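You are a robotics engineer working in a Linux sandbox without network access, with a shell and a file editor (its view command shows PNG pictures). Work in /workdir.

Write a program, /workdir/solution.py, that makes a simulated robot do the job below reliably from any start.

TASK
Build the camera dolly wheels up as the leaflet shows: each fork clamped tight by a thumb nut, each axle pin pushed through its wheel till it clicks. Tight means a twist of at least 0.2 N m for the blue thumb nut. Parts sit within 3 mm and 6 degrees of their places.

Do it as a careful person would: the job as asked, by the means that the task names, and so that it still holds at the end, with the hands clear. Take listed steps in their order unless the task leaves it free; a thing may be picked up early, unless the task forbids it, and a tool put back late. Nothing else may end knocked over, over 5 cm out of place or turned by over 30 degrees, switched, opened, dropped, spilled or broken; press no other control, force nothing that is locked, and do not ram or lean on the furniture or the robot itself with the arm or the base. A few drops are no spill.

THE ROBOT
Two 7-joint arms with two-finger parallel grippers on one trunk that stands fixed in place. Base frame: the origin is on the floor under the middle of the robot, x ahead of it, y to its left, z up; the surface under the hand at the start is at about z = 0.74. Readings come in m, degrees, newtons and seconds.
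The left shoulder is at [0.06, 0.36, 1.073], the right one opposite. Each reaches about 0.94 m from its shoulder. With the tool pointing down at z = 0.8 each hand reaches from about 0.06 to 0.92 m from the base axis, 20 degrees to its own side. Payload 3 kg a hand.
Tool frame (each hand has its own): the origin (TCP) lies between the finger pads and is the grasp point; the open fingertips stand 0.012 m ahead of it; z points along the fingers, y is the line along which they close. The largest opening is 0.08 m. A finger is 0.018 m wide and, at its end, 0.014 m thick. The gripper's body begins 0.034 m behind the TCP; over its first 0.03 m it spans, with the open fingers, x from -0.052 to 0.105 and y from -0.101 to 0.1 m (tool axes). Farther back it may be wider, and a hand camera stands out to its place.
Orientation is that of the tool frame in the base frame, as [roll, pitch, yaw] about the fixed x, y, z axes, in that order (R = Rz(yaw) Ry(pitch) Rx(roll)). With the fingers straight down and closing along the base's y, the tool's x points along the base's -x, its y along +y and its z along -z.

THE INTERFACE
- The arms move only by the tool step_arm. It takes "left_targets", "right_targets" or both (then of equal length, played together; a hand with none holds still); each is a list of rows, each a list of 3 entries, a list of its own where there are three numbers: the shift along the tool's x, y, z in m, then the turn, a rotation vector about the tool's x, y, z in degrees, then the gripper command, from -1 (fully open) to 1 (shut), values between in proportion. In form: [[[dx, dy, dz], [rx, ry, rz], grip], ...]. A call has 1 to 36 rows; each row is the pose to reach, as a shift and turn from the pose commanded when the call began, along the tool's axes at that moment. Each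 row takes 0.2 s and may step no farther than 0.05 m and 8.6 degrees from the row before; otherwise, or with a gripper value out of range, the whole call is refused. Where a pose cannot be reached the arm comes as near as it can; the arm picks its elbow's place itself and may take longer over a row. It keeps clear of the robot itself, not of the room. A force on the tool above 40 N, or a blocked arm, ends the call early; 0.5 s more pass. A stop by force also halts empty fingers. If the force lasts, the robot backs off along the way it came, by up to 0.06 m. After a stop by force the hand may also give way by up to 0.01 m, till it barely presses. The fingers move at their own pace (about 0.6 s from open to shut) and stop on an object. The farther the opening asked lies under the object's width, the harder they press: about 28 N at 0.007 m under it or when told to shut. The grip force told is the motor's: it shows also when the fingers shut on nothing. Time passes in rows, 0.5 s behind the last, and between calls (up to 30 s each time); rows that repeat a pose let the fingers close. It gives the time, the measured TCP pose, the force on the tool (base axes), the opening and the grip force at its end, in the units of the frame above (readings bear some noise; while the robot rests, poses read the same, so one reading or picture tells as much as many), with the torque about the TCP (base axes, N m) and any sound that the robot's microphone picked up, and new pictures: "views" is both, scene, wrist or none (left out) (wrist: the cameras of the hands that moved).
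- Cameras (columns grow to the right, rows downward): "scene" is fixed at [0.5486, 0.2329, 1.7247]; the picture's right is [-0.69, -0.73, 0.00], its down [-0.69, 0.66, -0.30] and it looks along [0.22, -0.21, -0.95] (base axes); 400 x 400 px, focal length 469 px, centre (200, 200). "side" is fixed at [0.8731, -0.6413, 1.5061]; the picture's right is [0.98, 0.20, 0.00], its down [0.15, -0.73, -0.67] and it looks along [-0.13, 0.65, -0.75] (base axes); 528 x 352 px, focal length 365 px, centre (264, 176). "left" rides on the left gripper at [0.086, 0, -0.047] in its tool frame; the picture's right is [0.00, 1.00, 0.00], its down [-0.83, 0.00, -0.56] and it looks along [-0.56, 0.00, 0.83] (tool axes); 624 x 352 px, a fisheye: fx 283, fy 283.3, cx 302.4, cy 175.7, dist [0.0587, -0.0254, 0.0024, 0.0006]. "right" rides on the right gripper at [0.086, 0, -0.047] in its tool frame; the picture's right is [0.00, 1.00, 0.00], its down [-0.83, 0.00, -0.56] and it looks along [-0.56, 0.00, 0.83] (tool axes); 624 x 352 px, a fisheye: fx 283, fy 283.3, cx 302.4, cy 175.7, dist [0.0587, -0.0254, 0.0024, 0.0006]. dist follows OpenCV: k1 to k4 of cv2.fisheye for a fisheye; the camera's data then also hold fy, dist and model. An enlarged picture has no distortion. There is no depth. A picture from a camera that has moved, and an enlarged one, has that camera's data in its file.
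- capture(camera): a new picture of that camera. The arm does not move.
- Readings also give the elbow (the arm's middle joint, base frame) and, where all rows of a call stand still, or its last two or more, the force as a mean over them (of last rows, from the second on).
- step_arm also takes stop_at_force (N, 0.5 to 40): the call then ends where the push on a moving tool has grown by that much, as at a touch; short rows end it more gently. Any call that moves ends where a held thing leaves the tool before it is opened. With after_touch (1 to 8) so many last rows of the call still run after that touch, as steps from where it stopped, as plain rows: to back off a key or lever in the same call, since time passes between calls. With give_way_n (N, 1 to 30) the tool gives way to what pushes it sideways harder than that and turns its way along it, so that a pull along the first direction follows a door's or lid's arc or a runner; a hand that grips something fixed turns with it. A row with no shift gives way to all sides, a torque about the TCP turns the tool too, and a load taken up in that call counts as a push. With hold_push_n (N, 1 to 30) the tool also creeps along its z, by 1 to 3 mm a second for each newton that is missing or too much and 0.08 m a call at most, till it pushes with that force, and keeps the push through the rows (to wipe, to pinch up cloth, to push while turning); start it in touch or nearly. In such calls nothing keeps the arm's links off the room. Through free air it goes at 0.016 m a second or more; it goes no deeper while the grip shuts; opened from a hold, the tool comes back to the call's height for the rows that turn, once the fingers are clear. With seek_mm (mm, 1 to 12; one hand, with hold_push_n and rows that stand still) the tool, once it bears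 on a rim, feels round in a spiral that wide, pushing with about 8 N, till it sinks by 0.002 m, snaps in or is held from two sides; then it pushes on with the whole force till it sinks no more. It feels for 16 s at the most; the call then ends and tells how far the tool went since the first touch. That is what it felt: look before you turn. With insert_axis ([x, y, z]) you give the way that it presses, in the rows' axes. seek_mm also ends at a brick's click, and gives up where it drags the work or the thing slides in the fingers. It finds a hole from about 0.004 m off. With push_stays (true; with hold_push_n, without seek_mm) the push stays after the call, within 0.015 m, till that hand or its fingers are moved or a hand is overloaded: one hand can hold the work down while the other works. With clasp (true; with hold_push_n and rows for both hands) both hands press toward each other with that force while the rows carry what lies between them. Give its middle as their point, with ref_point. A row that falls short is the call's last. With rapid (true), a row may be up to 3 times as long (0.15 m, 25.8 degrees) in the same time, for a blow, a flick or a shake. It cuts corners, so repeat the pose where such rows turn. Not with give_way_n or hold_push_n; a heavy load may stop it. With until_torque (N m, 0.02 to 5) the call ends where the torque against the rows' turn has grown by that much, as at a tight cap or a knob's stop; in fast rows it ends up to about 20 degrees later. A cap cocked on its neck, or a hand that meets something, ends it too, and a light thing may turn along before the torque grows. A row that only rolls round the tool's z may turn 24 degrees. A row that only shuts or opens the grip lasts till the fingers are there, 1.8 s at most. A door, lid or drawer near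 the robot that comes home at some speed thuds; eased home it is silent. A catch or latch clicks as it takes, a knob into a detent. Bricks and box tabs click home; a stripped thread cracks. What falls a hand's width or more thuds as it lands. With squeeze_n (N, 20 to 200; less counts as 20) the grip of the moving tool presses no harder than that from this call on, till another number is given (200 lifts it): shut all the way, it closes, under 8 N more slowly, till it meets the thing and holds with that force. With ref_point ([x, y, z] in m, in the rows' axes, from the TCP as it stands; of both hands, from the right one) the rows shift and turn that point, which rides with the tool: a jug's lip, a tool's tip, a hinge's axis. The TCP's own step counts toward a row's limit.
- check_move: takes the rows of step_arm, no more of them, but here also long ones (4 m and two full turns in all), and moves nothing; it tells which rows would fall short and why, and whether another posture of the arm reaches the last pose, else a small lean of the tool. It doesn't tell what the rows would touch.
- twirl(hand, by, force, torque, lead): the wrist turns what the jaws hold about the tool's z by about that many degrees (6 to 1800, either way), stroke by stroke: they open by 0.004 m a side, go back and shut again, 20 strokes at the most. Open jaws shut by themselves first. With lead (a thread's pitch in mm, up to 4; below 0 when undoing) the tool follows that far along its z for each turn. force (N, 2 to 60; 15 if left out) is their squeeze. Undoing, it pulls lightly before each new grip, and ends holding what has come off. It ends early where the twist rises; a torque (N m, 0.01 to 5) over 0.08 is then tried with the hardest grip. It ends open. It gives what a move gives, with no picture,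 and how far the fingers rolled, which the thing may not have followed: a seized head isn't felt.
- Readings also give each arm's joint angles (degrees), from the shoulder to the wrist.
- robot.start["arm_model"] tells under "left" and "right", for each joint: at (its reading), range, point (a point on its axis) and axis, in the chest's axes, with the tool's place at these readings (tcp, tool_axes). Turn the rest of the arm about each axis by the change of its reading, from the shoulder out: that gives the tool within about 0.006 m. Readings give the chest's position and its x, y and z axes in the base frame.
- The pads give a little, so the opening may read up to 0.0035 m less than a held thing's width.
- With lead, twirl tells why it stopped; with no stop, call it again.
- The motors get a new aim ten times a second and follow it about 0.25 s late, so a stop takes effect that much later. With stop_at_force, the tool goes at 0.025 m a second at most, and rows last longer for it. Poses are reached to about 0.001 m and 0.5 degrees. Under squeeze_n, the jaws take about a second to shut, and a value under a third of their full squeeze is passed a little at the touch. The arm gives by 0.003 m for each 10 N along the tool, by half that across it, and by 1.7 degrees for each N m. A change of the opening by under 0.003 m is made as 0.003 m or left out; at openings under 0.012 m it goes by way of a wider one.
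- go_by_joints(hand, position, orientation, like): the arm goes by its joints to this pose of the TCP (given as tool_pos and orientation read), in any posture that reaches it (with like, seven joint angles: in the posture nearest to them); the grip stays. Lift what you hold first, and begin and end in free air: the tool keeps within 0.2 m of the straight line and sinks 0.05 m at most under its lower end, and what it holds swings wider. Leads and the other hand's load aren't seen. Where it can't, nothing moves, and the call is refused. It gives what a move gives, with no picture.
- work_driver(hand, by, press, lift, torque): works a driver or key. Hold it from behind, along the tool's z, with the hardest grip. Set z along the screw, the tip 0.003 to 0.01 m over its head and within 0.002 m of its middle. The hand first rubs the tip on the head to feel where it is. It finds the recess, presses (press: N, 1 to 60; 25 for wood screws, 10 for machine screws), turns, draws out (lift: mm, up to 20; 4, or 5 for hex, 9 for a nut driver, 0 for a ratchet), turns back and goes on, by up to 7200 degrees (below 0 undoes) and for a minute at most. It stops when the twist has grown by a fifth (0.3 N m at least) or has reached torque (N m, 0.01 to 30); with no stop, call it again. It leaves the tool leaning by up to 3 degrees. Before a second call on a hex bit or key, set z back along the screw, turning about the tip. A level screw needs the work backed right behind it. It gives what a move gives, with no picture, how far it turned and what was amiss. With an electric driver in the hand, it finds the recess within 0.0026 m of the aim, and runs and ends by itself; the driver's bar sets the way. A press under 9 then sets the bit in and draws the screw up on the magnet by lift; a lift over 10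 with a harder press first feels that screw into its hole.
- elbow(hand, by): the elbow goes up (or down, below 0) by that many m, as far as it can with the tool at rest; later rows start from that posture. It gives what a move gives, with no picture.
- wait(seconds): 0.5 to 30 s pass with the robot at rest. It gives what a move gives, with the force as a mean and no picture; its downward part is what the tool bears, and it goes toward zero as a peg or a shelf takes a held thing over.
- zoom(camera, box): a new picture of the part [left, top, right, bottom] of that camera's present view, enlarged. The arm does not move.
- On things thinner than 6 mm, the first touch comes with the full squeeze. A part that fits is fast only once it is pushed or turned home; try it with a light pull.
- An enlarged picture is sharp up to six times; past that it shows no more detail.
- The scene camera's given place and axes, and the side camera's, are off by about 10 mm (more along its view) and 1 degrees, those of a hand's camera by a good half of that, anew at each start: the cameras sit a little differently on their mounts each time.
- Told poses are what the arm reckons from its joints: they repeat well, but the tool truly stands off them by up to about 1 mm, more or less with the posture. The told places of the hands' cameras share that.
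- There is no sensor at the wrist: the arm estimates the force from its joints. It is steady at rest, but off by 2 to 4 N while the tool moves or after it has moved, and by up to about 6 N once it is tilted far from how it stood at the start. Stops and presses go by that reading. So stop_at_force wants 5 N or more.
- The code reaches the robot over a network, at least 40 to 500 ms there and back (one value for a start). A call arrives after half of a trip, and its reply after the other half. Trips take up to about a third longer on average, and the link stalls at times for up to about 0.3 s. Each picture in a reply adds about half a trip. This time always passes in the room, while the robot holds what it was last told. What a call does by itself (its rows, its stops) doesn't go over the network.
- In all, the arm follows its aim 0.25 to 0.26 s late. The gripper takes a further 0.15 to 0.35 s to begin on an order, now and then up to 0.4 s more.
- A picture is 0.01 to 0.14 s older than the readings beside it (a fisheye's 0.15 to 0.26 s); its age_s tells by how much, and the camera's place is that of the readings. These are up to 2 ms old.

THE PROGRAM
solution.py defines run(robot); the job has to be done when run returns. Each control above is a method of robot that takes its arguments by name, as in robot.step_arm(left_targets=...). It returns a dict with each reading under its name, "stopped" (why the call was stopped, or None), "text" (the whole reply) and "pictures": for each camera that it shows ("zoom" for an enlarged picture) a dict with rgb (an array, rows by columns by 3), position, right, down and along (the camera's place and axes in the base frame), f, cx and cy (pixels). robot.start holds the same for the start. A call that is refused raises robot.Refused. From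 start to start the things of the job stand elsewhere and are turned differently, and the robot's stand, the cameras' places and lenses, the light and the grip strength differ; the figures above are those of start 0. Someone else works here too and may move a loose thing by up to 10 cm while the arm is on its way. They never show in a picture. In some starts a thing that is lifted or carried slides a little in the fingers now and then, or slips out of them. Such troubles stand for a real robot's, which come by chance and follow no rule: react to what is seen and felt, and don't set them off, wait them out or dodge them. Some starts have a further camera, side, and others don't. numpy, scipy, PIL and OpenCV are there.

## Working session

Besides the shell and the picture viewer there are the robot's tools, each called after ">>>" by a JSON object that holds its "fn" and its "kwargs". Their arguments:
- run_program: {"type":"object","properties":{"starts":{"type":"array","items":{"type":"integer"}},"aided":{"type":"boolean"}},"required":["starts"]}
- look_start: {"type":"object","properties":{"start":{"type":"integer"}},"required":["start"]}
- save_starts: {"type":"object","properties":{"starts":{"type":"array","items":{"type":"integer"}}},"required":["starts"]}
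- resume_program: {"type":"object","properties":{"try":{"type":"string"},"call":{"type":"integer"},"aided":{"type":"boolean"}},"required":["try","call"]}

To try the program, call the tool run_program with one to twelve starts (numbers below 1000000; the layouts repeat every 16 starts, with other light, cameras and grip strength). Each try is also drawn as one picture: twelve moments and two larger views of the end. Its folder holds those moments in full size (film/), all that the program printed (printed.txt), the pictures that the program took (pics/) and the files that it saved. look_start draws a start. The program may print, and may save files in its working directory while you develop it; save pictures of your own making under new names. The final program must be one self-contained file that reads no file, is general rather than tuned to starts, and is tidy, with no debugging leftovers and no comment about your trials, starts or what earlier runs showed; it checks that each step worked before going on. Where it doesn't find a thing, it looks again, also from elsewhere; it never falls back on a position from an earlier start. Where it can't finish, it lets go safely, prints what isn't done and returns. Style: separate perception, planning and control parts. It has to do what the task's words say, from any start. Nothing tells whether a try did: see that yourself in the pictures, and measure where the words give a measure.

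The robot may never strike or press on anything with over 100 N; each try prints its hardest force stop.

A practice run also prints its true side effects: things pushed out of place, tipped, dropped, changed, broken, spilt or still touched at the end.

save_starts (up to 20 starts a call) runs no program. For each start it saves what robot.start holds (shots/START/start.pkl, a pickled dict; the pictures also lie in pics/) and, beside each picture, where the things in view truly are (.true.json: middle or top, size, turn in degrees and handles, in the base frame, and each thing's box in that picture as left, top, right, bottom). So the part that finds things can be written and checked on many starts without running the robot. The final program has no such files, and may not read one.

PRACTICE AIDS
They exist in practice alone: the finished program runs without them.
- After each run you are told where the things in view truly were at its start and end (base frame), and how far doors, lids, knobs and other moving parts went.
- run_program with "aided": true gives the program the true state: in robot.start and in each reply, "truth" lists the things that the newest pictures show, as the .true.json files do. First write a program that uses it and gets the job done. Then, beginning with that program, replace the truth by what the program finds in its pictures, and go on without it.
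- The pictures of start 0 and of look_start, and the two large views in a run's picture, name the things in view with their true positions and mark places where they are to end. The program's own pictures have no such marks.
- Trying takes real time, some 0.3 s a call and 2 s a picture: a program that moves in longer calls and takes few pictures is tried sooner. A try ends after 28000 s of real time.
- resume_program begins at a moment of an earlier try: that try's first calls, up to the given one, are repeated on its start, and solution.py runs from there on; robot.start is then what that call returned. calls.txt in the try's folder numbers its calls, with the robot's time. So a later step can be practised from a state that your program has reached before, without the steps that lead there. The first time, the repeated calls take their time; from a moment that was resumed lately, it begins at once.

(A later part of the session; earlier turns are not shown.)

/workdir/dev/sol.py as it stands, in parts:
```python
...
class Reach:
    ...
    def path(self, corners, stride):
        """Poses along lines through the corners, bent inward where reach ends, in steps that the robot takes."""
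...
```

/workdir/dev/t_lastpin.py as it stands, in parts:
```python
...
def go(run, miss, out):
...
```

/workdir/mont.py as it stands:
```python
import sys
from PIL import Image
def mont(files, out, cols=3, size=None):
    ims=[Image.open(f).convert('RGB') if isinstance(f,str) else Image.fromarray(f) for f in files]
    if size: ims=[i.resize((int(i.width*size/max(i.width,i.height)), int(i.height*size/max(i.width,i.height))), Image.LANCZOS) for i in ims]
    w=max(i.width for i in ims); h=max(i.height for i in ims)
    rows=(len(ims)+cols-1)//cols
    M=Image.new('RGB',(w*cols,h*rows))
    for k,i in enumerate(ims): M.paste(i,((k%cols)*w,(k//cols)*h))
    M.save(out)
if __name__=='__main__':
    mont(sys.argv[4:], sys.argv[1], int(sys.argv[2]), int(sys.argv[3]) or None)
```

>>> {"fn": "run_program", "kwargs": {"starts": [97,98,99,100,101,102,103,104,105,106,107,108]}}

```text
start 97: the program ran to its end; ended at 1256 s after 617 calls; force stops 0; side effects: none; picture: runs/043_start97/film.png
truly, at the start (base frame, m): dolly deck middle [0.766, -0.017, 0.75], turned -87.0 degrees; wheel fork middle [0.597, 0.012, 0.761], turned 92.0 degrees; dolly wheel middle [0.834, 0.288, 0.771], turned -172.0 degrees; wheel fork middle [0.622, 0.127, 0.761], turned 79.0 degrees; dolly wheel middle [0.839, 0.238, 0.771], turned -172.0 degrees; wheel fork middle [0.593, -0.107, 0.761], turned -89.0 degrees; dolly wheel middle [0.909, -0.293, 0.771], turned -180.0 degrees; wheel fork middle [0.628, -0.217, 0.761], turned -78.0 degrees; dolly wheel middle [0.91, -0.343, 0.771], turned -180.0 degrees; blue thumb nut middle [0.594, 0.208, 0.748], turned -120.0 degrees; axle pin middle [0.727, 0.254, 0.756], turned -145.0 degrees; blue thumb nut middle [0.661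, 0.28, 0.748], turned -76.0 degrees; axle pin middle [0.768, 0.258, 0.756], turned -145.0 degrees; blue thumb nut middle [0.701, -0.389, 0.748], turned -98.0 degrees; axle pin middle [0.8, -0.324, 0.756], turned -150.0 degrees; blue thumb nut middle [0.733, -0.283, 0.748], turned -68.0 degrees
truly, at the end (base frame, m): dolly deck middle [0.694, -0.053, 0.75], turned -72.0 degrees; wheel fork middle [0.612, 0.002, 0.769], turned -71.0 degrees; dolly wheel middle [0.603, 0.028, 0.78], turned 19.0 degrees; wheel fork middle [0.726, 0.04, 0.769], turned -72.0 degrees; dolly wheel middle [0.718, 0.066, 0.78], turned 86.0 degrees; wheel fork middle [0.662, -0.146, 0.769], turned 108.0 degrees; dolly wheel middle [0.671, -0.17, 0.78], turned -160.0 degrees; wheel fork middle [0.776, -0.108, 0.769], turned 110.0 degrees; dolly wheel middle [0.785, -0.132, 0.78], turned -160.0 degrees; blue thumb nut middle [0.621, -0.025, 0.761], turned -103.0 degrees; axle pin middle [0.716, 0.072, 0.781], turned -20.0 degrees; blue thumb nut middle [0.735, 0.013, 0.761], turned -63.0 degrees; axle pin middle [0.601, 0.033, 0.78], turned 18.0 degrees; blue thumb nut middle [0.653, -0.119, 0.761], turned 83.0 degrees; axle pin middle [0.673, -0.177, 0.78], turned 22.0 degrees; blue thumb nut middle [0.767, -0.081, 0.761], turned 133.0 degrees
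Looking again: a fork is no longer where it was.

start 98: the program ran to its end; ended at 1462 s after 677 calls; force stops 0; side effects: none; picture: runs/043_start98/film.png
truly, at the start (base frame, m): dolly deck middle [0.782, -0.019, 0.75], turned -89.0 degrees; wheel fork middle [0.604, 0.044, 0.761], turned 98.0 degrees; dolly wheel middle [0.864, 0.267, 0.771], turned 172.0 degrees; wheel fork middle [0.618, 0.153, 0.761], turned 85.0 degrees; dolly wheel middle [0.856, 0.218, 0.771], turned 172.0 degrees; wheel fork middle [0.646, -0.065, 0.761], turned -78.0 degrees; dolly wheel middle [0.922, -0.282, 0.771], turned 177.0 degrees; wheel fork middle [0.645, -0.219, 0.761], turned -82.0 degrees; dolly wheel middle [0.921, -0.332, 0.771], turned 177.0 degrees; blue thumb nut middle [0.606, 0.245, 0.748], turned -93.0 degrees; axle pin middle [0.752, 0.263, 0.756], turned -160.0 degrees; blue thumb nut middle [0.676, 0.159, 0.748], turned -80.0 degrees; axle pin middle [0.793, 0.257, 0.756], turned -160.0 degrees; blue thumb nut middle [0.68, -0.345, 0.748], turned -91.0 degrees; axle pin middle [0.811, -0.307, 0.756], turned -153.0 degrees; blue thumb nut middle [0.606, -0.303, 0.748], turned -119.0 degrees
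truly, at the end (base frame, m): dolly deck middle [0.678, -0.059, 0.75], turned -91.0 degrees; wheel fork middle [0.619, 0.02, 0.769], turned -91.0 degrees; dolly wheel middle [0.619, 0.046, 0.78], turned 0.0 degrees; wheel fork middle [0.739, 0.018, 0.769], turned -90.0 degrees; dolly wheel middle [0.74, 0.044, 0.78], turned 5.0 degrees; wheel fork middle [0.617, -0.136, 0.769], turned 88.0 degrees; dolly wheel middle [0.735, -0.164, 0.78], turned 178.0 degrees; wheel fork middle [0.736, -0.138, 0.769], turned 89.0 degrees; dolly wheel middle [0.617, -0.162, 0.78], turned -180.0 degrees; blue thumb nut middle [0.619, -0.008, 0.761], turned -103.0 degrees; axle pin middle [0.619, 0.053, 0.78], turned -26.0 degrees; blue thumb nut middle [0.739, -0.01, 0.761], turned -68.0 degrees; axle pin middle [0.74, 0.051, 0.781], turned -8.0 degrees; blue thumb nut middle [0.617, -0.108, 0.761], turned 70.0 degrees; axle pin middle [0.617, -0.169, 0.78], turned 179.0 degrees; blue thumb nut middle [0.737, -0.11, 0.761], turned 26.0 degrees
Looking again: a fork is no longer where it was.

start 99: the program ran to its end; ended at 1255 s after 664 calls; force stops 0; side effects: none; picture: runs/043_start99/film.png
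truly, at the start (base frame, m): dolly deck middle [0.787, -0.02, 0.75], turned -76.0 degrees; wheel fork middle [0.604, 0.033, 0.761], turned 88.0 degrees; dolly wheel middle [0.919, 0.227, 0.771], turned 168.0 degrees; wheel fork middle [0.618, 0.162, 0.761], turned 98.0 degrees; dolly wheel middle [0.908, 0.178, 0.771], turned 168.0 degrees; wheel fork middle [0.615, -0.099, 0.761], turned -80.0 degrees; dolly wheel middle [0.857, -0.303, 0.771], turned 159.0 degrees; wheel fork middle [0.632, -0.208, 0.761], turned -88.0 degrees; dolly wheel middle [0.839, -0.35, 0.771], turned 159.0 degrees; blue thumb nut middle [0.721, 0.287, 0.748], turned -72.0 degrees; axle pin middle [0.807, 0.231, 0.756], turned -164.0 degrees; blue thumb nut middle [0.697, 0.16, 0.748], turned -85.0 degrees; axle pin middle [0.848, 0.221, 0.756], turned -164.0 degrees; blue thumb nut middle [0.635, -0.362, 0.748], turned -98.0 degrees; axle pin middle [0.744, -0.291, 0.756], turned -172.0 degrees; blue thumb nut middle [0.605, -0.289, 0.748], turned -120.0 degrees
truly, at the end (base frame, m): dolly deck middle [0.681, -0.026, 0.75], turned -106.0 degrees; wheel fork middle [0.645, 0.066, 0.769], turned -107.0 degrees; dolly wheel middle [0.767, 0.058, 0.78], turned -14.0 degrees; wheel fork middle [0.76, 0.033, 0.769], turned -107.0 degrees; dolly wheel middle [0.651, 0.091, 0.78], turned 165.0 degrees; wheel fork middle [0.602, -0.084, 0.769], turned 73.0 degrees; dolly wheel middle [0.709, -0.142, 0.78], turned -17.0 degrees; wheel fork middle [0.717, -0.117, 0.769], turned 73.0 degrees; dolly wheel middle [0.595, -0.109, 0.78], turned -15.0 degrees; blue thumb nut middle [0.637, 0.039, 0.761], turned -110.0 degrees; axle pin middle [0.653, 0.098, 0.78], turned 160.0 degrees; blue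 thumb nut middle [0.752, 0.005, 0.761], turned 161.0 degrees; axle pin middle [0.768, 0.065, 0.781], turned -16.0 degrees; blue thumb nut middle [0.609, -0.057, 0.761], turned 48.0 degrees; axle pin middle [0.593, -0.116, 0.78], turned -14.0 degrees; blue thumb nut middle [0.725, -0.091, 0.761], turned 20.0 degrees

start 100: the program ran to its end; ended at 1440 s after 620 calls; force stops 0; side effects: none; picture: runs/043_start100/film.png
truly, at the start (base frame, m): dolly deck middle [0.809, -0.071, 0.75], turned -94.0 degrees; wheel fork middle [0.634, 0.027, 0.761], turned 82.0 degrees; dolly wheel middle [0.847, 0.251, 0.771], turned -165.0 degrees; wheel fork middle [0.649, 0.143, 0.761], turned 63.0 degrees; dolly wheel middle [0.859, 0.203, 0.771], turned -165.0 degrees; wheel fork middle [0.67, -0.088, 0.761], turned -95.0 degrees; dolly wheel middle [0.875, -0.299, 0.771], turned 177.0 degrees; wheel fork middle [0.641, -0.206, 0.761], turned -117.0 degrees; dolly wheel middle [0.873, -0.349, 0.771], turned 177.0 degrees; blue thumb nut middle [0.644, 0.291, 0.748], turned -64.0 degrees; axle pin middle [0.746, 0.204, 0.756], turned -137.0 degrees; blue thumb nut middle [0.627, 0.228, 0.748], turned -77.0 degrees; axle pin middle [0.787, 0.214, 0.756], turned -137.0 degrees; blue thumb nut middle [0.708, -0.395, 0.748], turned -97.0 degrees; axle pin middle [0.764, -0.323, 0.756], turned -153.0 degrees; blue thumb nut middle [0.705, -0.302, 0.748], turned -101.0 degrees
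truly, at the end (base frame, m): dolly deck middle [0.696, -0.022, 0.75], turned -83.0 degrees; wheel fork middle [0.627, 0.049, 0.769], turned -85.0 degrees; dolly wheel middle [0.623, 0.075, 0.78], turned 7.0 degrees; wheel fork middle [0.746, 0.063, 0.769], turned -84.0 degrees; dolly wheel middle [0.743, 0.089, 0.78], turned -172.0 degrees; wheel fork middle [0.646, -0.106, 0.769], turned 99.0 degrees; dolly wheel middle [0.649, -0.133, 0.78], turned -173.0 degrees; wheel fork middle [0.766, -0.092, 0.769], turned 98.0 degrees; dolly wheel middle [0.769, -0.118, 0.78], turned -169.0 degrees; blue thumb nut middle [0.75, 0.035, 0.761], turned 91.0 degrees; axle pin middle [0.622, 0.081, 0.78], turned 19.0 degrees; blue thumb nut middle [0.631, 0.02, 0.761], turned -70.0 degrees; axle pin middle [0.742, 0.096, 0.78], turned 10.0 degrees; blue thumb nut middle [0.643, -0.079, 0.761], turned 73.0 degrees; axle pin middle [0.77, -0.125, 0.781], turned -161.0 degrees; blue thumb nut middle [0.762, -0.064, 0.761], turned 80.0 degrees
Looking again: a nut slipped from the fingers.

start 101: the program ran to its end; ended at 1330 s after 666 calls; force stops 0; side effects: none; picture: runs/043_start101/film.png
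truly, at the start (base frame, m): dolly deck middle [0.77, -0.005, 0.75], turned -97.0 degrees; wheel fork middle [0.608, 0.018, 0.761], turned 86.0 degrees; dolly wheel middle [0.886, 0.231, 0.771], turned 161.0 degrees; wheel fork middle [0.618, 0.142, 0.761], turned 83.0 degrees; dolly wheel middle [0.869, 0.185, 0.771], turned 161.0 degrees; wheel fork middle [0.62, -0.109, 0.761], turned -89.0 degrees; dolly wheel middle [0.829, -0.205, 0.771], turned -142.0 degrees; wheel fork middle [0.662, -0.229, 0.761], turned -100.0 degrees; dolly wheel middle [0.861, -0.244, 0.771], turned -142.0 degrees; blue thumb nut middle [0.61, 0.235, 0.748], turned -117.0 degrees; axle pin middle [0.775, 0.249, 0.756], turned -171.0 degrees; blue thumb nut middle [0.658, 0.263, 0.748], turned -100.0 degrees; axle pin middle [0.815, 0.234, 0.756], turned -171.0 degrees; blue thumb nut middle [0.721, -0.4, 0.748], turned -63.0 degrees; axle pin middle [0.762, -0.296, 0.756], turned -113.0 degrees; blue thumb nut middle [0.672, -0.303, 0.748], turned -91.0 degrees
truly, at the end (base frame, m): dolly deck middle [0.678, -0.039, 0.75], turned -80.0 degrees; wheel fork middle [0.605, 0.028, 0.769], turned -81.0 degrees; dolly wheel middle [0.719, 0.074, 0.78], turned -169.0 degrees; wheel fork middle [0.723, 0.048, 0.769], turned -82.0 degrees; dolly wheel middle [0.6, 0.054, 0.78], turned -169.0 degrees; wheel fork middle [0.632, -0.126, 0.769], turned 100.0 degrees; dolly wheel middle [0.637, -0.151, 0.78], turned 10.0 degrees; wheel fork middle [0.75, -0.106, 0.769], turned 100.0 degrees; dolly wheel middle [0.754, -0.131, 0.78], turned 4.0 degrees; blue thumb nut middle [0.61, 0.0, 0.761], turned -115.0 degrees; axle pin middle [0.598, 0.061, 0.78], turned -172.0 degrees; blue thumb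 nut middle [0.728, 0.02, 0.761], turned -97.0 degrees; axle pin middle [0.717, 0.081, 0.78], turned 11.0 degrees; blue thumb nut middle [0.627, -0.098, 0.761], turned 112.0 degrees; axle pin middle [0.638, -0.158, 0.78], turned 6.0 degrees; blue thumb nut middle [0.745, -0.078, 0.761], turned 79.0 degrees

start 102: the program ran to its end; ended at 1437 s after 686 calls; force stops 0; side effects: none; picture: runs/043_start102/film.png
truly, at the start (base frame, m): dolly deck middle [0.819, -0.032, 0.75], turned -62.0 degrees; wheel fork middle [0.641, 0.021, 0.761], turned 90.0 degrees; dolly wheel middle [0.855, 0.286, 0.771], turned -166.0 degrees; wheel fork middle [0.596, 0.153, 0.761], turned 89.0 degrees; dolly wheel middle [0.865, 0.237, 0.771], turned -166.0 degrees; wheel fork middle [0.625, -0.088, 0.761], turned -91.0 degrees; dolly wheel middle [0.843, -0.269, 0.771], turned -174.0 degrees; wheel fork middle [0.609, -0.205, 0.761], turned -75.0 degrees; dolly wheel middle [0.849, -0.319, 0.771], turned -174.0 degrees; blue thumb nut middle [0.615, 0.284, 0.748], turned -92.0 degrees; axle pin middle [0.752, 0.241, 0.756], turned -138.0 degrees; blue thumb nut middle [0.685, 0.191, 0.748], turned -87.0 degrees; axle pin middle [0.793, 0.25, 0.756], turned -138.0 degrees; blue thumb nut middle [0.623, -0.307, 0.748], turned -108.0 degrees; axle pin middle [0.737, -0.31, 0.756], turned -145.0 degrees; blue thumb nut middle [0.671, -0.344, 0.748], turned -96.0 degrees
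truly, at the end (base frame, m): dolly deck middle [0.668, 0.02, 0.75], turned -98.0 degrees; wheel fork middle [0.62, 0.106, 0.769], turned -98.0 degrees; dolly wheel middle [0.623, 0.133, 0.78], turned -6.0 degrees; wheel fork middle [0.739, 0.089, 0.769], turned -99.0 degrees; dolly wheel middle [0.742, 0.115, 0.78], turned 172.0 degrees; wheel fork middle [0.598, -0.049, 0.769], turned 82.0 degrees; dolly wheel middle [0.595, -0.075, 0.78], turned -7.0 degrees; wheel fork middle [0.717, -0.066, 0.769], turned 83.0 degrees; dolly wheel middle [0.713, -0.091, 0.78], turned -8.0 degrees; blue thumb nut middle [0.616, 0.078, 0.761], turned -117.0 degrees; axle pin middle [0.624, 0.139, 0.78], turned 174.0 degrees; blue thumb nut middle [0.735, 0.061, 0.761], turned -96.0 degrees; axle pin middle [0.743, 0.122, 0.781], turned -38.0 degrees; blue thumb nut middle [0.721, -0.038, 0.761], turned 30.0 degrees; axle pin middle [0.594, -0.081, 0.78], turned 170.0 degrees; blue thumb nut middle [0.602, -0.021, 0.761], turned 53.0 degrees

start 103: the program ran to its end; ended at 1596 s after 752 calls; force stops 0; side effects: none; picture: runs/043_start103/film.png
truly, at the start (base frame, m): dolly deck middle [0.788, -0.023, 0.75], turned -94.0 degrees; wheel fork middle [0.638, 0.032, 0.761], turned 82.0 degrees; dolly wheel middle [0.924, 0.215, 0.771], turned 158.0 degrees; wheel fork middle [0.626, 0.138, 0.761], turned 107.0 degrees; dolly wheel middle [0.904, 0.169, 0.771], turned 158.0 degrees; wheel fork middle [0.645, -0.09, 0.761], turned -100.0 degrees; dolly wheel middle [0.858, -0.251, 0.771], turned 169.0 degrees; wheel fork middle [0.59, -0.212, 0.761], turned -89.0 degrees; dolly wheel middle [0.85, -0.3, 0.771], turned 169.0 degrees; blue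 thumb nut middle [0.734, 0.161, 0.748], turned -111.0 degrees; axle pin middle [0.814, 0.239, 0.756], turned -174.0 degrees; blue thumb nut middle [0.635, 0.241, 0.748], turned -52.0 degrees; axle pin middle [0.852, 0.222, 0.756], turned -174.0 degrees; blue thumb nut middle [0.666, -0.2, 0.748], turned -102.0 degrees; axle pin middle [0.745, -0.26, 0.756], turned -161.0 degrees; blue thumb nut middle [0.638, -0.287, 0.748], turned -80.0 degrees
truly, at the end (base frame, m): dolly deck middle [0.7, -0.036, 0.75], turned -92.0 degrees; wheel fork middle [0.642, 0.044, 0.769], turned -91.0 degrees; dolly wheel middle [0.763, 0.066, 0.78], turned 178.0 degrees; wheel fork middle [0.762, 0.04, 0.769], turned -91.0 degrees; dolly wheel middle [0.642, 0.07, 0.78], turned 180.0 degrees; wheel fork middle [0.638, -0.113, 0.769], turned 88.0 degrees; dolly wheel middle [0.758, -0.142, 0.78], turned 0.0 degrees; wheel fork middle [0.758, -0.116, 0.769], turned 88.0 degrees; dolly wheel middle [0.638, -0.139, 0.78], turned 0.0 degrees; blue thumb nut middle [0.761, 0.012, 0.761], turned -70.0 degrees; axle pin middle [0.642, 0.077, 0.78], turned 77.0 degrees; blue thumb nut middle [0.641, 0.016, 0.761], turned -83.0 degrees; axle pin middle [0.763, 0.073, 0.78], turned -3.0 degrees; blue thumb nut middle [0.758, -0.088, 0.761], turned -32.0 degrees; axle pin middle [0.638, -0.146, 0.78], turned 123.0 degrees; blue thumb nut middle [0.639, -0.084, 0.761], turned 76.0 degrees
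The nut at the far right site is as tight as the pads get it; its twist was not felt.

start 104: the program ran to its end; ended at 1869 s after 832 calls; force stops 0; side effects: none; picture: runs/043_start104/film.png
truly, at the start (base frame, m): dolly deck middle [0.805, 0.005, 0.75], turned -109.0 degrees; wheel fork middle [0.598, 0.026, 0.761], turned 98.0 degrees; dolly wheel middle [0.861, 0.26, 0.771], turned 150.0 degrees; wheel fork middle [0.632, 0.141, 0.761], turned 107.0 degrees; dolly wheel middle [0.835, 0.217, 0.771], turned 150.0 degrees; wheel fork middle [0.62, -0.105, 0.761], turned -80.0 degrees; dolly wheel middle [0.84, -0.258, 0.771], turned 176.0 degrees; wheel fork middle [0.613, -0.212, 0.761], turned -85.0 degrees; dolly wheel middle [0.838, -0.308, 0.771], turned 176.0 degrees; blue thumb nut middle [0.615, 0.249, 0.748], turned -115.0 degrees; axle pin middle [0.756, 0.298, 0.756], turned 178.0 degrees; blue thumb nut middle [0.664, 0.267, 0.748], turned -84.0 degrees; axle pin middle [0.792, 0.277, 0.756], turned 178.0 degrees; blue thumb nut middle [0.622, -0.296, 0.748], turned -99.0 degrees; axle pin middle [0.729, -0.281, 0.756], turned -154.0 degrees; blue thumb nut middle [0.755, -0.196, 0.748], turned -93.0 degrees
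truly, at the end (base frame, m): dolly deck middle [0.682, -0.014, 0.75], turned -100.0 degrees; wheel fork middle [0.638, 0.074, 0.769], turned -99.0 degrees; dolly wheel middle [0.759, 0.079, 0.78], turned 171.0 degrees; wheel fork middle [0.755, 0.053, 0.769], turned -101.0 degrees; dolly wheel middle [0.643, 0.1, 0.78], turned -11.0 degrees; wheel fork middle [0.61, -0.079, 0.769], turned 79.0 degrees; dolly wheel middle [0.722, -0.127, 0.78], turned -10.0 degrees; wheel fork middle [0.727, -0.101, 0.769], turned 78.0 degrees; dolly wheel middle [0.605, -0.105, 0.78], turned -9.0 degrees; blue thumb nut middle [0.632, 0.047, 0.761], turned -139.0 degrees; axle pin middle [0.644, 0.107, 0.78], turned 170.0 degrees; blue thumb nut middle [0.75, 0.025, 0.761], turned -103.0 degrees; axle pin middle [0.76, 0.085, 0.78], turned 173.0 degrees; blue thumb nut middle [0.614, -0.052, 0.761], turned 52.0 degrees; axle pin middle [0.604, -0.112, 0.78], turned 168.0 degrees; blue thumb nut middle [0.732, -0.074, 0.761], turned 119.0 degrees
Looking again: the fingers missed a nut.
Looking again: a nut is no longer where it was.

start 105: the program ran to its end; ended at 1331 s after 653 calls; force stops 0; side effects: none; picture: runs/043_start105/film.png
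truly, at the start (base frame, m): dolly deck middle [0.792, 0.001, 0.75], turned -73.0 degrees; wheel fork middle [0.624, 0.044, 0.761], turned 91.0 degrees; dolly wheel middle [0.85, 0.281, 0.771], turned -178.0 degrees; wheel fork middle [0.593, 0.165, 0.761], turned 97.0 degrees; dolly wheel middle [0.851, 0.231, 0.771], turned -178.0 degrees; wheel fork middle [0.591, -0.103, 0.761], turned -86.0 degrees; dolly wheel middle [0.858, -0.273, 0.771], turned 147.0 degrees; wheel fork middle [0.666, -0.229, 0.761], turned -90.0 degrees; dolly wheel middle [0.832, -0.316, 0.771], turned 147.0 degrees; blue thumb nut middle [0.591, 0.261, 0.748], turned -87.0 degrees; axle pin middle [0.74, 0.258, 0.756], turned -150.0 degrees; blue thumb nut middle [0.679, 0.295, 0.748], turned -85.0 degrees; axle pin middle [0.782, 0.258, 0.756], turned -150.0 degrees; blue thumb nut middle [0.664, -0.353, 0.748], turned -65.0 degrees; axle pin middle [0.75, -0.24, 0.756], turned 177.0 degrees; blue thumb nut middle [0.59, -0.266, 0.748], turned -82.0 degrees
truly, at the end (base frame, m): dolly deck middle [0.692, -0.033, 0.75], turned -97.0 degrees; wheel fork middle [0.642, 0.052, 0.769], turned -96.0 degrees; dolly wheel middle [0.646, 0.078, 0.78], turned -8.0 degrees; wheel fork middle [0.761, 0.037, 0.769], turned -97.0 degrees; dolly wheel middle [0.764, 0.063, 0.78], turned -7.0 degrees; wheel fork middle [0.623, -0.103, 0.769], turned 81.0 degrees; dolly wheel middle [0.738, -0.143, 0.78], turned 173.0 degrees; wheel fork middle [0.742, -0.118, 0.769], turned 84.0 degrees; dolly wheel middle [0.62, -0.129, 0.78], turned -5.0 degrees; blue thumb nut middle [0.639, 0.024, 0.761], turned -103.0 degrees; axle pin middle [0.647, 0.085, 0.78], turned -6.0 degrees; blue thumb nut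 middle [0.758, 0.009, 0.761], turned -107.0 degrees; axle pin middle [0.765, 0.07, 0.78], turned -11.0 degrees; blue thumb nut middle [0.626, -0.075, 0.761], turned 79.0 degrees; axle pin middle [0.62, -0.136, 0.78], turned -3.0 degrees; blue thumb nut middle [0.745, -0.09, 0.761], turned 61.0 degrees

start 106: the program ran to its end; ended at 1449 s after 604 calls; force stops 0; side effects: none; picture: runs/043_start106/film.png
truly, at the start (base frame, m): dolly deck middle [0.785, -0.067, 0.75], turned -86.0 degrees; wheel fork middle [0.692, 0.14, 0.761], turned 93.0 degrees; dolly wheel middle [0.913, 0.19, 0.771], turned 167.0 degrees; wheel fork middle [0.599, 0.146, 0.761], turned 105.0 degrees; dolly wheel middle [0.9, 0.141, 0.771], turned 167.0 degrees; wheel fork middle [0.625, -0.093, 0.761], turned -79.0 degrees; dolly wheel middle [0.86, -0.306, 0.771], turned 168.0 degrees; wheel fork middle [0.612, -0.228, 0.761], turned -83.0 degrees; dolly wheel middle [0.85, -0.355, 0.771], turned 168.0 degrees; blue thumb nut middle [0.717, 0.229, 0.748], turned -69.0 degrees; axle pin middle [0.801, 0.196, 0.756], turned -166.0 degrees; blue thumb nut middle [0.796, 0.317, 0.748], turned -57.0 degrees; axle pin middle [0.841, 0.186, 0.756], turned -166.0 degrees; blue thumb nut middle [0.639, -0.366, 0.748], turned -102.0 degrees; axle pin middle [0.746, -0.312, 0.756], turned -163.0 degrees; blue thumb nut middle [0.658, -0.309, 0.748], turned -110.0 degrees
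truly, at the end (base frame, m): dolly deck middle [0.69, -0.093, 0.75], turned -69.0 degrees; wheel fork middle [0.774, -0.144, 0.769], turned 111.0 degrees; dolly wheel middle [0.707, 0.026, 0.78], turned -158.0 degrees; wheel fork middle [0.717, 0.002, 0.769], turned -72.0 degrees; dolly wheel middle [0.595, -0.017, 0.78], turned -157.0 degrees; wheel fork middle [0.663, -0.187, 0.769], turned 114.0 degrees; dolly wheel middle [0.784, -0.168, 0.78], turned 22.0 degrees; wheel fork middle [0.605, -0.042, 0.769], turned -69.0 degrees; dolly wheel middle [0.672, -0.212, 0.78], turned 22.0 degrees; blue thumb nut middle [0.728, -0.025, 0.761], turned -39.0 degrees; axle pin middle [0.592, -0.011, 0.78], turned 34.0 degrees; blue thumb nut middle [0.616, -0.068, 0.761], turned -55.0 degrees; axle pin middle [0.704, 0.032, 0.781], turned 20.0 degrees; blue thumb nut middle [0.652, -0.161, 0.761], turned 87.0 degrees; axle pin middle [0.675, -0.218, 0.78], turned -164.0 degrees; blue thumb nut middle [0.764, -0.118, 0.761], turned 11.0 degrees
Looking again: a fork is no longer where it was.

start 107: the program ran to its end; ended at 1270 s after 599 calls; force stops 0; side effects: none; picture: runs/043_start107/film.png
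truly, at the start (base frame, m): dolly deck middle [0.759, -0.032, 0.75], turned -92.0 degrees; wheel fork middle [0.604, 0.02, 0.761], turned 90.0 degrees; dolly wheel middle [0.916, 0.285, 0.771], turned -177.0 degrees; wheel fork middle [0.622, 0.144, 0.761], turned 80.0 degrees; dolly wheel middle [0.917, 0.235, 0.771], turned -177.0 degrees; wheel fork middle [0.604, -0.104, 0.761], turned -85.0 degrees; dolly wheel middle [0.855, -0.217, 0.771], turned -166.0 degrees; wheel fork middle [0.627, -0.222, 0.761], turned -90.0 degrees; dolly wheel middle [0.868, -0.266, 0.771], turned -166.0 degrees; blue thumb nut middle [0.62, 0.259, 0.748], turned -84.0 degrees; axle pin middle [0.806, 0.259, 0.756], turned -149.0 degrees; blue thumb nut middle [0.691, 0.266, 0.748], turned -111.0 degrees; axle pin middle [0.848, 0.261, 0.756], turned -149.0 degrees; blue thumb nut middle [0.621, -0.326, 0.748], turned -63.0 degrees; axle pin middle [0.756, -0.273, 0.756], turned -137.0 degrees; blue thumb nut middle [0.747, -0.374, 0.748], turned -120.0 degrees
truly, at the end (base frame, m): dolly deck middle [0.693, -0.033, 0.75], turned -84.0 degrees; wheel fork middle [0.626, 0.039, 0.769], turned -85.0 degrees; dolly wheel middle [0.623, 0.065, 0.78], turned -173.0 degrees; wheel fork middle [0.745, 0.051, 0.769], turned -85.0 degrees; dolly wheel middle [0.743, 0.076, 0.78], turned -173.0 degrees; wheel fork middle [0.642, -0.117, 0.769], turned 97.0 degrees; dolly wheel middle [0.764, -0.132, 0.78], turned -7.0 degrees; wheel fork middle [0.761, -0.105, 0.769], turned 97.0 degrees; dolly wheel middle [0.644, -0.144, 0.78], turned -174.0 degrees; blue thumb nut middle [0.629, 0.011, 0.761], turned -99.0 degrees; axle pin middle [0.622, 0.072, 0.78], turned -175.0 degrees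; blue thumb nut middle [0.748, 0.022, 0.761], turned -122.0 degrees; axle pin middle [0.742, 0.083, 0.78], turned 7.0 degrees; blue thumb nut middle [0.639, -0.089, 0.761], turned 90.0 degrees; axle pin middle [0.645, -0.15, 0.78], turned -5.0 degrees; blue thumb nut middle [0.758, -0.077, 0.761], turned 60.0 degrees
Looking again: the fingers missed a nut.
Looking again: a nut is no longer where it was.

start 108: the program ran to its end; ended at 1738 s after 687 calls; force stops 0; side effects: none; picture: runs/043_start108/film.png
truly, at the start (base frame, m): dolly deck middle [0.812, -0.065, 0.75], turned -75.0 degrees; wheel fork middle [0.615, 0.027, 0.761], turned 98.0 degrees; dolly wheel middle [0.851, 0.295, 0.771], turned -174.0 degrees; wheel fork middle [0.617, 0.138, 0.761], turned 87.0 degrees; dolly wheel middle [0.855, 0.245, 0.771], turned -174.0 degrees; wheel fork middle [0.653, -0.09, 0.761], turned -100.0 degrees; dolly wheel middle [0.876, -0.276, 0.771], turned -165.0 degrees; wheel fork middle [0.629, -0.196, 0.761], turned -90.0 degrees; dolly wheel middle [0.889, -0.324, 0.771], turned -165.0 degrees; blue thumb nut middle [0.607, 0.284, 0.748], turned -106.0 degrees; axle pin middle [0.743, 0.263, 0.756], turned -146.0 degrees; blue thumb nut middle [0.701, 0.169, 0.748], turned -83.0 degrees; axle pin middle [0.785, 0.267, 0.756], turned -146.0 degrees; blue thumb nut middle [0.653, -0.366, 0.748], turned -80.0 degrees; axle pin middle [0.778, -0.333, 0.756], turned -136.0 degrees; blue thumb nut middle [0.635, -0.303, 0.748], turned -66.0 degrees
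truly, at the end (base frame, m): dolly deck middle [0.672, -0.069, 0.75], turned -102.0 degrees; wheel fork middle [0.63, 0.02, 0.769], turned -102.0 degrees; dolly wheel middle [0.636, 0.046, 0.78], turned -12.0 degrees; wheel fork middle [0.747, -0.006, 0.769], turned -103.0 degrees; dolly wheel middle [0.752, 0.02, 0.78], turned 167.0 degrees; wheel fork middle [0.597, -0.132, 0.769], turned 77.0 degrees; dolly wheel middle [0.592, -0.158, 0.78], turned 169.0 degrees; wheel fork middle [0.714, -0.158, 0.769], turned 77.0 degrees; dolly wheel middle [0.708, -0.184, 0.78], turned 167.0 degrees; blue thumb nut middle [0.624, -0.007, 0.761], turned -131.0 degrees; axle pin middle [0.637, 0.053, 0.78], turned 158.0 degrees; blue thumb nut middle [0.741, -0.033, 0.761], turned -119.0 degrees; axle pin middle [0.754, 0.027, 0.781], turned 176.0 degrees; blue thumb nut middle [0.603, -0.105, 0.761], turned 69.0 degrees; axle pin middle [0.591, -0.165, 0.78], turned -8.0 degrees; blue thumb nut middle [0.72, -0.131, 0.761], turned 77.0 degrees
Looking again: a nut is no longer where it was.
Looking again: a wheel slipped from the fingers.
```

```bash
cd /workdir && python3 - <<'E'
import sys; sys.path.insert(0,'dev')
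import t_lastpin as t
t.go('043',{97:(0.785,-0.132),98:(0.735,-0.164),99:(0.709,-0.142),100:(0.649,-0.133),101:(0.754,-0.131),102:(0.713,-0.091),103:(0.758,-0.142),104:(0.722,-0.127),105:(0.738,-0.143),106:(0.784,-0.168),107:(0.764,-0.132),108:(0.708,-0.184)},'/tmp/lastpin.png')
E
grep zoom runs/043_start103/calls.txt | tr '\n' ';' | cut -c1-2500; echo; sed -n 1,200p dev/harness.py
```

```text
4 7.2 s zoom;6 10.4 s zoom;8 27.4 s zoom;10 32.3 s zoom;12 37.3 s zoom;14 41.5 s zoom;16 46.5 s zoom;19 53.5 s zoom;21 56.6 s zoom;23 74.7 s zoom;25 79.8 s zoom;27 85.1 s zoom;29 89.7 s zoom;31 95.0 s zoom;34 132.2 s zoom;40 142.2 s zoom;47 152.3 s zoom;50 159.6 s zoom;56 170.4 s zoom;63 180.7 s zoom;66 192.1 s zoom;74 206.6 s zoom;76 222.8 s zoom;82 234.4 s zoom;89 244.3 s zoom;93 254.8 s zoom;99 265.8 s zoom;106 275.9 s zoom;109 283.0 s zoom;111 286.9 s zoom;118 301.7 s zoom;127 322.9 s zoom;210 495.6 s zoom;214 506.8 s zoom;220 518.0 s zoom;229 536.5 s zoom;305 694.3 s zoom;307 698.7 s zoom;313 709.8 s zoom;322 728.2 s zoom;401 891.3 s zoom;404 899.1 s zoom;410 911.0 s zoom;419 930.8 s zoom;511 1122.2 s zoom;570 1236.0 s zoom;573 1244.0 s zoom;579 1255.0 s zoom;586 1265.4 s zoom;588 1269.1 s zoom;594 1279.3 s zoom;601 1290.2 s zoom;604 1297.0 s zoom;608 1308.0 s zoom;614 1318.9 s zoom;621 1329.3 s zoom;624 1336.2 s zoom;627 1343.3 s zoom;633 1353.8 s zoom;640 1364.3 s zoom;642 1369.0 s zoom;648 1380.1 s zoom;652 1386.4 s zoom;656 1393.6 s zoom;665 1413.4 s zoom;669 1425.1 s zoom;675 1435.4 s zoom;679 1442.1 s zoom;683 1449.0 s zoom;692 1469.4 s zoom;694 1475.2 s zoom;700 1485.3 s zoom;704 1492.1 s zoom;708 1499.2 s zoom;717 1520.6 s zoom;721 1533.8 s zoom;727 1544.2 s zoom;731 1550.4 s zoom;734 1554.8 s zoom;741 1568.0 s zoom;750 1588.0 s zoom;

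"""Development wrapper: logs calls, fits and overlays of the program in dev/sol.py."""
import sys,time,pickle,os,re,traceback; sys.path.insert(0,'/workdir/dev'); sys.path.insert(0,'/workdir')
import numpy as np, cv2
np.set_printoptions(precision=1,suppress=True,linewidth=200)
def shape_key(S,shape):
    for k,s in S.SHAPES.items():
        if s is shape: return k
    return 'marks' if len(shape.rods) else 'gripper'
def state_of(job):
    b=job.bench
    return dict(deck=b.deck,sites=[(s.parts,s.begun) for s in b.sites],loose=b.loose,racked=b.racked,vanished=b.vanished,failed_poses=b.failed_poses,pulled_pins=b.pulled_pins,
        mounts=[a.mount for a in job.arms],grips=[a.grip for a in job.arms],active=job.arms.index(job.lookout.active),spots=job.spots)
def restore(job,d):
    b=job.bench; b.deck,b.loose,b.racked,b.vanished,b.failed_poses=(d[k] for k in('deck','loose','racked','vanished','failed_poses'))
    b.pulled_pins=d.get('pulled_pins',[])
    for s,(p,g) in zip(b.sites,d['sites']): s.parts,s.begun=p,g
    for a,m,g in zip(job.arms,d['mounts'],d['grips']): a.mount,a.grip=m,g
    job.lookout.active=job.arms[d['active']]; job.spots=d['spots']
def install(S, robot, n0=0):
    from pv import draw
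    log=open('log.txt','w'); st=dict(t=0,n=n0,pic=0,t0=time.time(),depth=0); recs=[]
    def L(*a): print('%6.1f #%d'%(st['t'],st['n']),*a,file=log,flush=True)
    S.L=L; S.st=st
    class R:
        start=robot.start; Refused=robot.Refused
        def __getattr__(s,name):
            f=getattr(robot,name)
            def call(**kw):
                try: r=f(**kw)
                except robot.Refused as e: L('REFUSED',name,e); raise
                st['n']+=1; st['t']=r.get('time_s',st['t'])
                if 'truth' in r: st['truth']=r['truth']
                if name!='zoom':
                    h='left' if 'left_targets' in kw or kw.get('hand')=='left' else 'right'; rows=kw.get(h+'_targets',[])
                    extra=[l for l in r['text'].split('\n') if not l.startswith(('right_','left_','chest','time_s')) and 'joints allow' not in l and not l.startswith('stopped in row')]
                    stop=re.sub(r'stopped in row (\d+) \(\w+ hand\): the force on the tool changed.*',r'TOUCH\1',r['stopped'] or '')
                    opts=' '.join('%s=%s'%(k,v) for k,v in kw.items() if k not in('views','left_targets','right_targets','hand'))
                    o=r[h+'_orientation']; T=S.pose(rotation=S.Rotation.from_euler('xyz',o,degrees=True).as_matrix())
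                    L('   ',('' if name=='step_arm' else name+' ')+h[0],len(rows),opts,np.array(r[h+'_tool_pos'])*1000,'hd%.0f/%.0f'%(S.wrapped(S.heading_of(T)),S.lean_of(T)),'F',np.array(r[h+'_force']),'Tz',r[h+'_wrist_torque'][2],'w%.1f/%.0f'%(r[h+'_width']*1000,r[h+'_grasp_force']),'j7',r[h+'_joint angles'][6],stop,' | '.join(extra))
                return r
            return call
    os.makedirs('ov',exist_ok=True); os.makedirs('states',exist_ok=True)
    look=S.Arm.look
    def look2(s,*a,**k):
        v=look(s,*a,**k); st['pic']+=1; v.idx=st['pic']; v.shared=dict(n=0,im=None); v.width=s.width
        cv2.imwrite('ov/%03d.png'%v.idx,v.rgb[...,::-1]); return v
    S.Arm.look=look2
    def wrap(name):
        f=getattr(S,name)
        def g(view,what,*a,**k):
            t=time.time(); st['depth']+=1
            try: r=f(view,what,*a,**k)
            finally: st['depth']-=1
            if st['depth']: return r
            kind=what if isinstance(what,str) else shape_key(S,what); shape=S.SHAPES[what] if isinstance(what,str) else what
            if name.startswith('detect'):
                L(name,'p%d'%view.idx,kind,'%.1fs'%(time.time()-t),' '.join('%.2f%s/%d/t%d'%(s,S.middle(kind,x),S.yaw_of(x),S.tilt_of(kind,x)) for s,x in r)); new=[x for s,x in r if s>.4]
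            elif name=='along_its_way':
                L(name,'p%d'%view.idx,kind,'%.2f'%r[0],r[1]); new=[S.nudged(a[0],r[1])]
            else:
                L(name,'p%d'%view.idx,kind,'%.2f'%r[0],S.difference(a[0],r[1]),'at',r[1][:3,3],'%.1f'%S.yaw_of(r[1]),'' if kind not in S.COLOUR_SPOTS else 'col%d'%S.shows_colour(view,kind,r[1])); new=[r[1]]
            recs.append(dict(name=name,idx=view.idx,kind=kind,shape=None if kind in S.SHAPES else (shape.edges,shape.sides),args=a,kw=k,result=r,lens={k:v for k,v in view.lens.items() if k!='rgb'},tool=view.tool,camera=view.camera,width=view.width,
                blockers=[(shape_key(S,sh),fr) for sh,fr in view.blockers[1:]]))
            im=draw(view,[(shape,x) for x in new],base=view.shared['im'],first=view.shared['n']); view.shared['n']+=len(new); view.shared['im']=im
            cv2.imwrite('ov/%03d.jpg'%view.idx,im[...,::-1]); return r
        setattr(S,name,g)
    for n in('detect','detect_stray','relocate','held_pose','along_its_way'): wrap(n)
    sm=S.solve_mount
    def sm2(x):
        r=sm(x); L('mount',np.round(S.difference(S.NOMINAL_MOUNT,r[0]),2).tolist(),'%.2f'%r[2]); return r
    S.solve_mount=sm2
    def show(x):
        if isinstance(x,np.ndarray): return x[:3,3] if x.shape==(4,4) else x
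        if isinstance(x,S.Pull): return '%s %s %s'%(x.arm.side,x.site.name,x.shift)
        if isinstance(x,float): return '%.1f'%x
        return getattr(x,'side',getattr(x,'name',x if isinstance(x,(str,int)) else ''))
    def trace(C,name):
        f=getattr(C,name)
        def g(s,*a,**k):
            if name=='advance':
                pickle.dump(state_of(s),open('states/%d.pkl'%st['n'],'wb')); pickle.dump(recs,open('recs.pkl','wb'))
                L('==== advance',[len(x.parts) for x in s.bench.sites],'deck',s.bench.deck[:2,3],'%.1f'%S.yaw_of(s.bench.deck))
            else: L('==',name,*[show(x) for x in a])
            try: r=f(s,*a,**k)
            except S.Mishap as e:
                if not getattr(e,'told',0): L('!!',name,e); e.told=1
                raise
            if name in('pin_has_entered','calibrate','search'): L('->',name,r)
            return r
        setattr(C,name,g)
    for C in(S.Job,S.Fitter,S.Lookout):
        for n in list(vars(C)):
            if not n.startswith('_') and n not in('use','trying','note_spots','note_deck','locate_site','locate_load_and_site','hover_over','set_down','finish','look_down','strays_near','refind','inspect','take','grab'): trace(C,n)
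    def done():
        L('END real %.0fs pics %d'%(time.time()-st['t0'],st['pic'])); pickle.dump(recs,open('recs.pkl','wb'))
    return R(),done
def go(robot,resume=None,patch=None):
    """resume: path of a state file named by its call number."""
    import sol as S
    r,done=install(S,robot,int(os.path.basename(resume)[:-4]) if resume else 0)
    if resume:
        init=S.Job.__init__; lens=pickle.load(open('/workdir/shots/0/start.pkl','rb'))['pictures']
        def init2(s,robot): init(s,robot); restore(s,pickle.load(open(resume,'rb')))
        S.Job.__init__=init2; S.Lookout.survey=lambda s:None
        pics=robot.start.setdefault('pictures',{})
        for side in('left','right'):
            if side not in pics: pics[side]=lens[side]
    if patch: patch(S)
    try: S.run(r)
    except Exception: S.L(traceback.format_exc()); raise
    finally: done()
```

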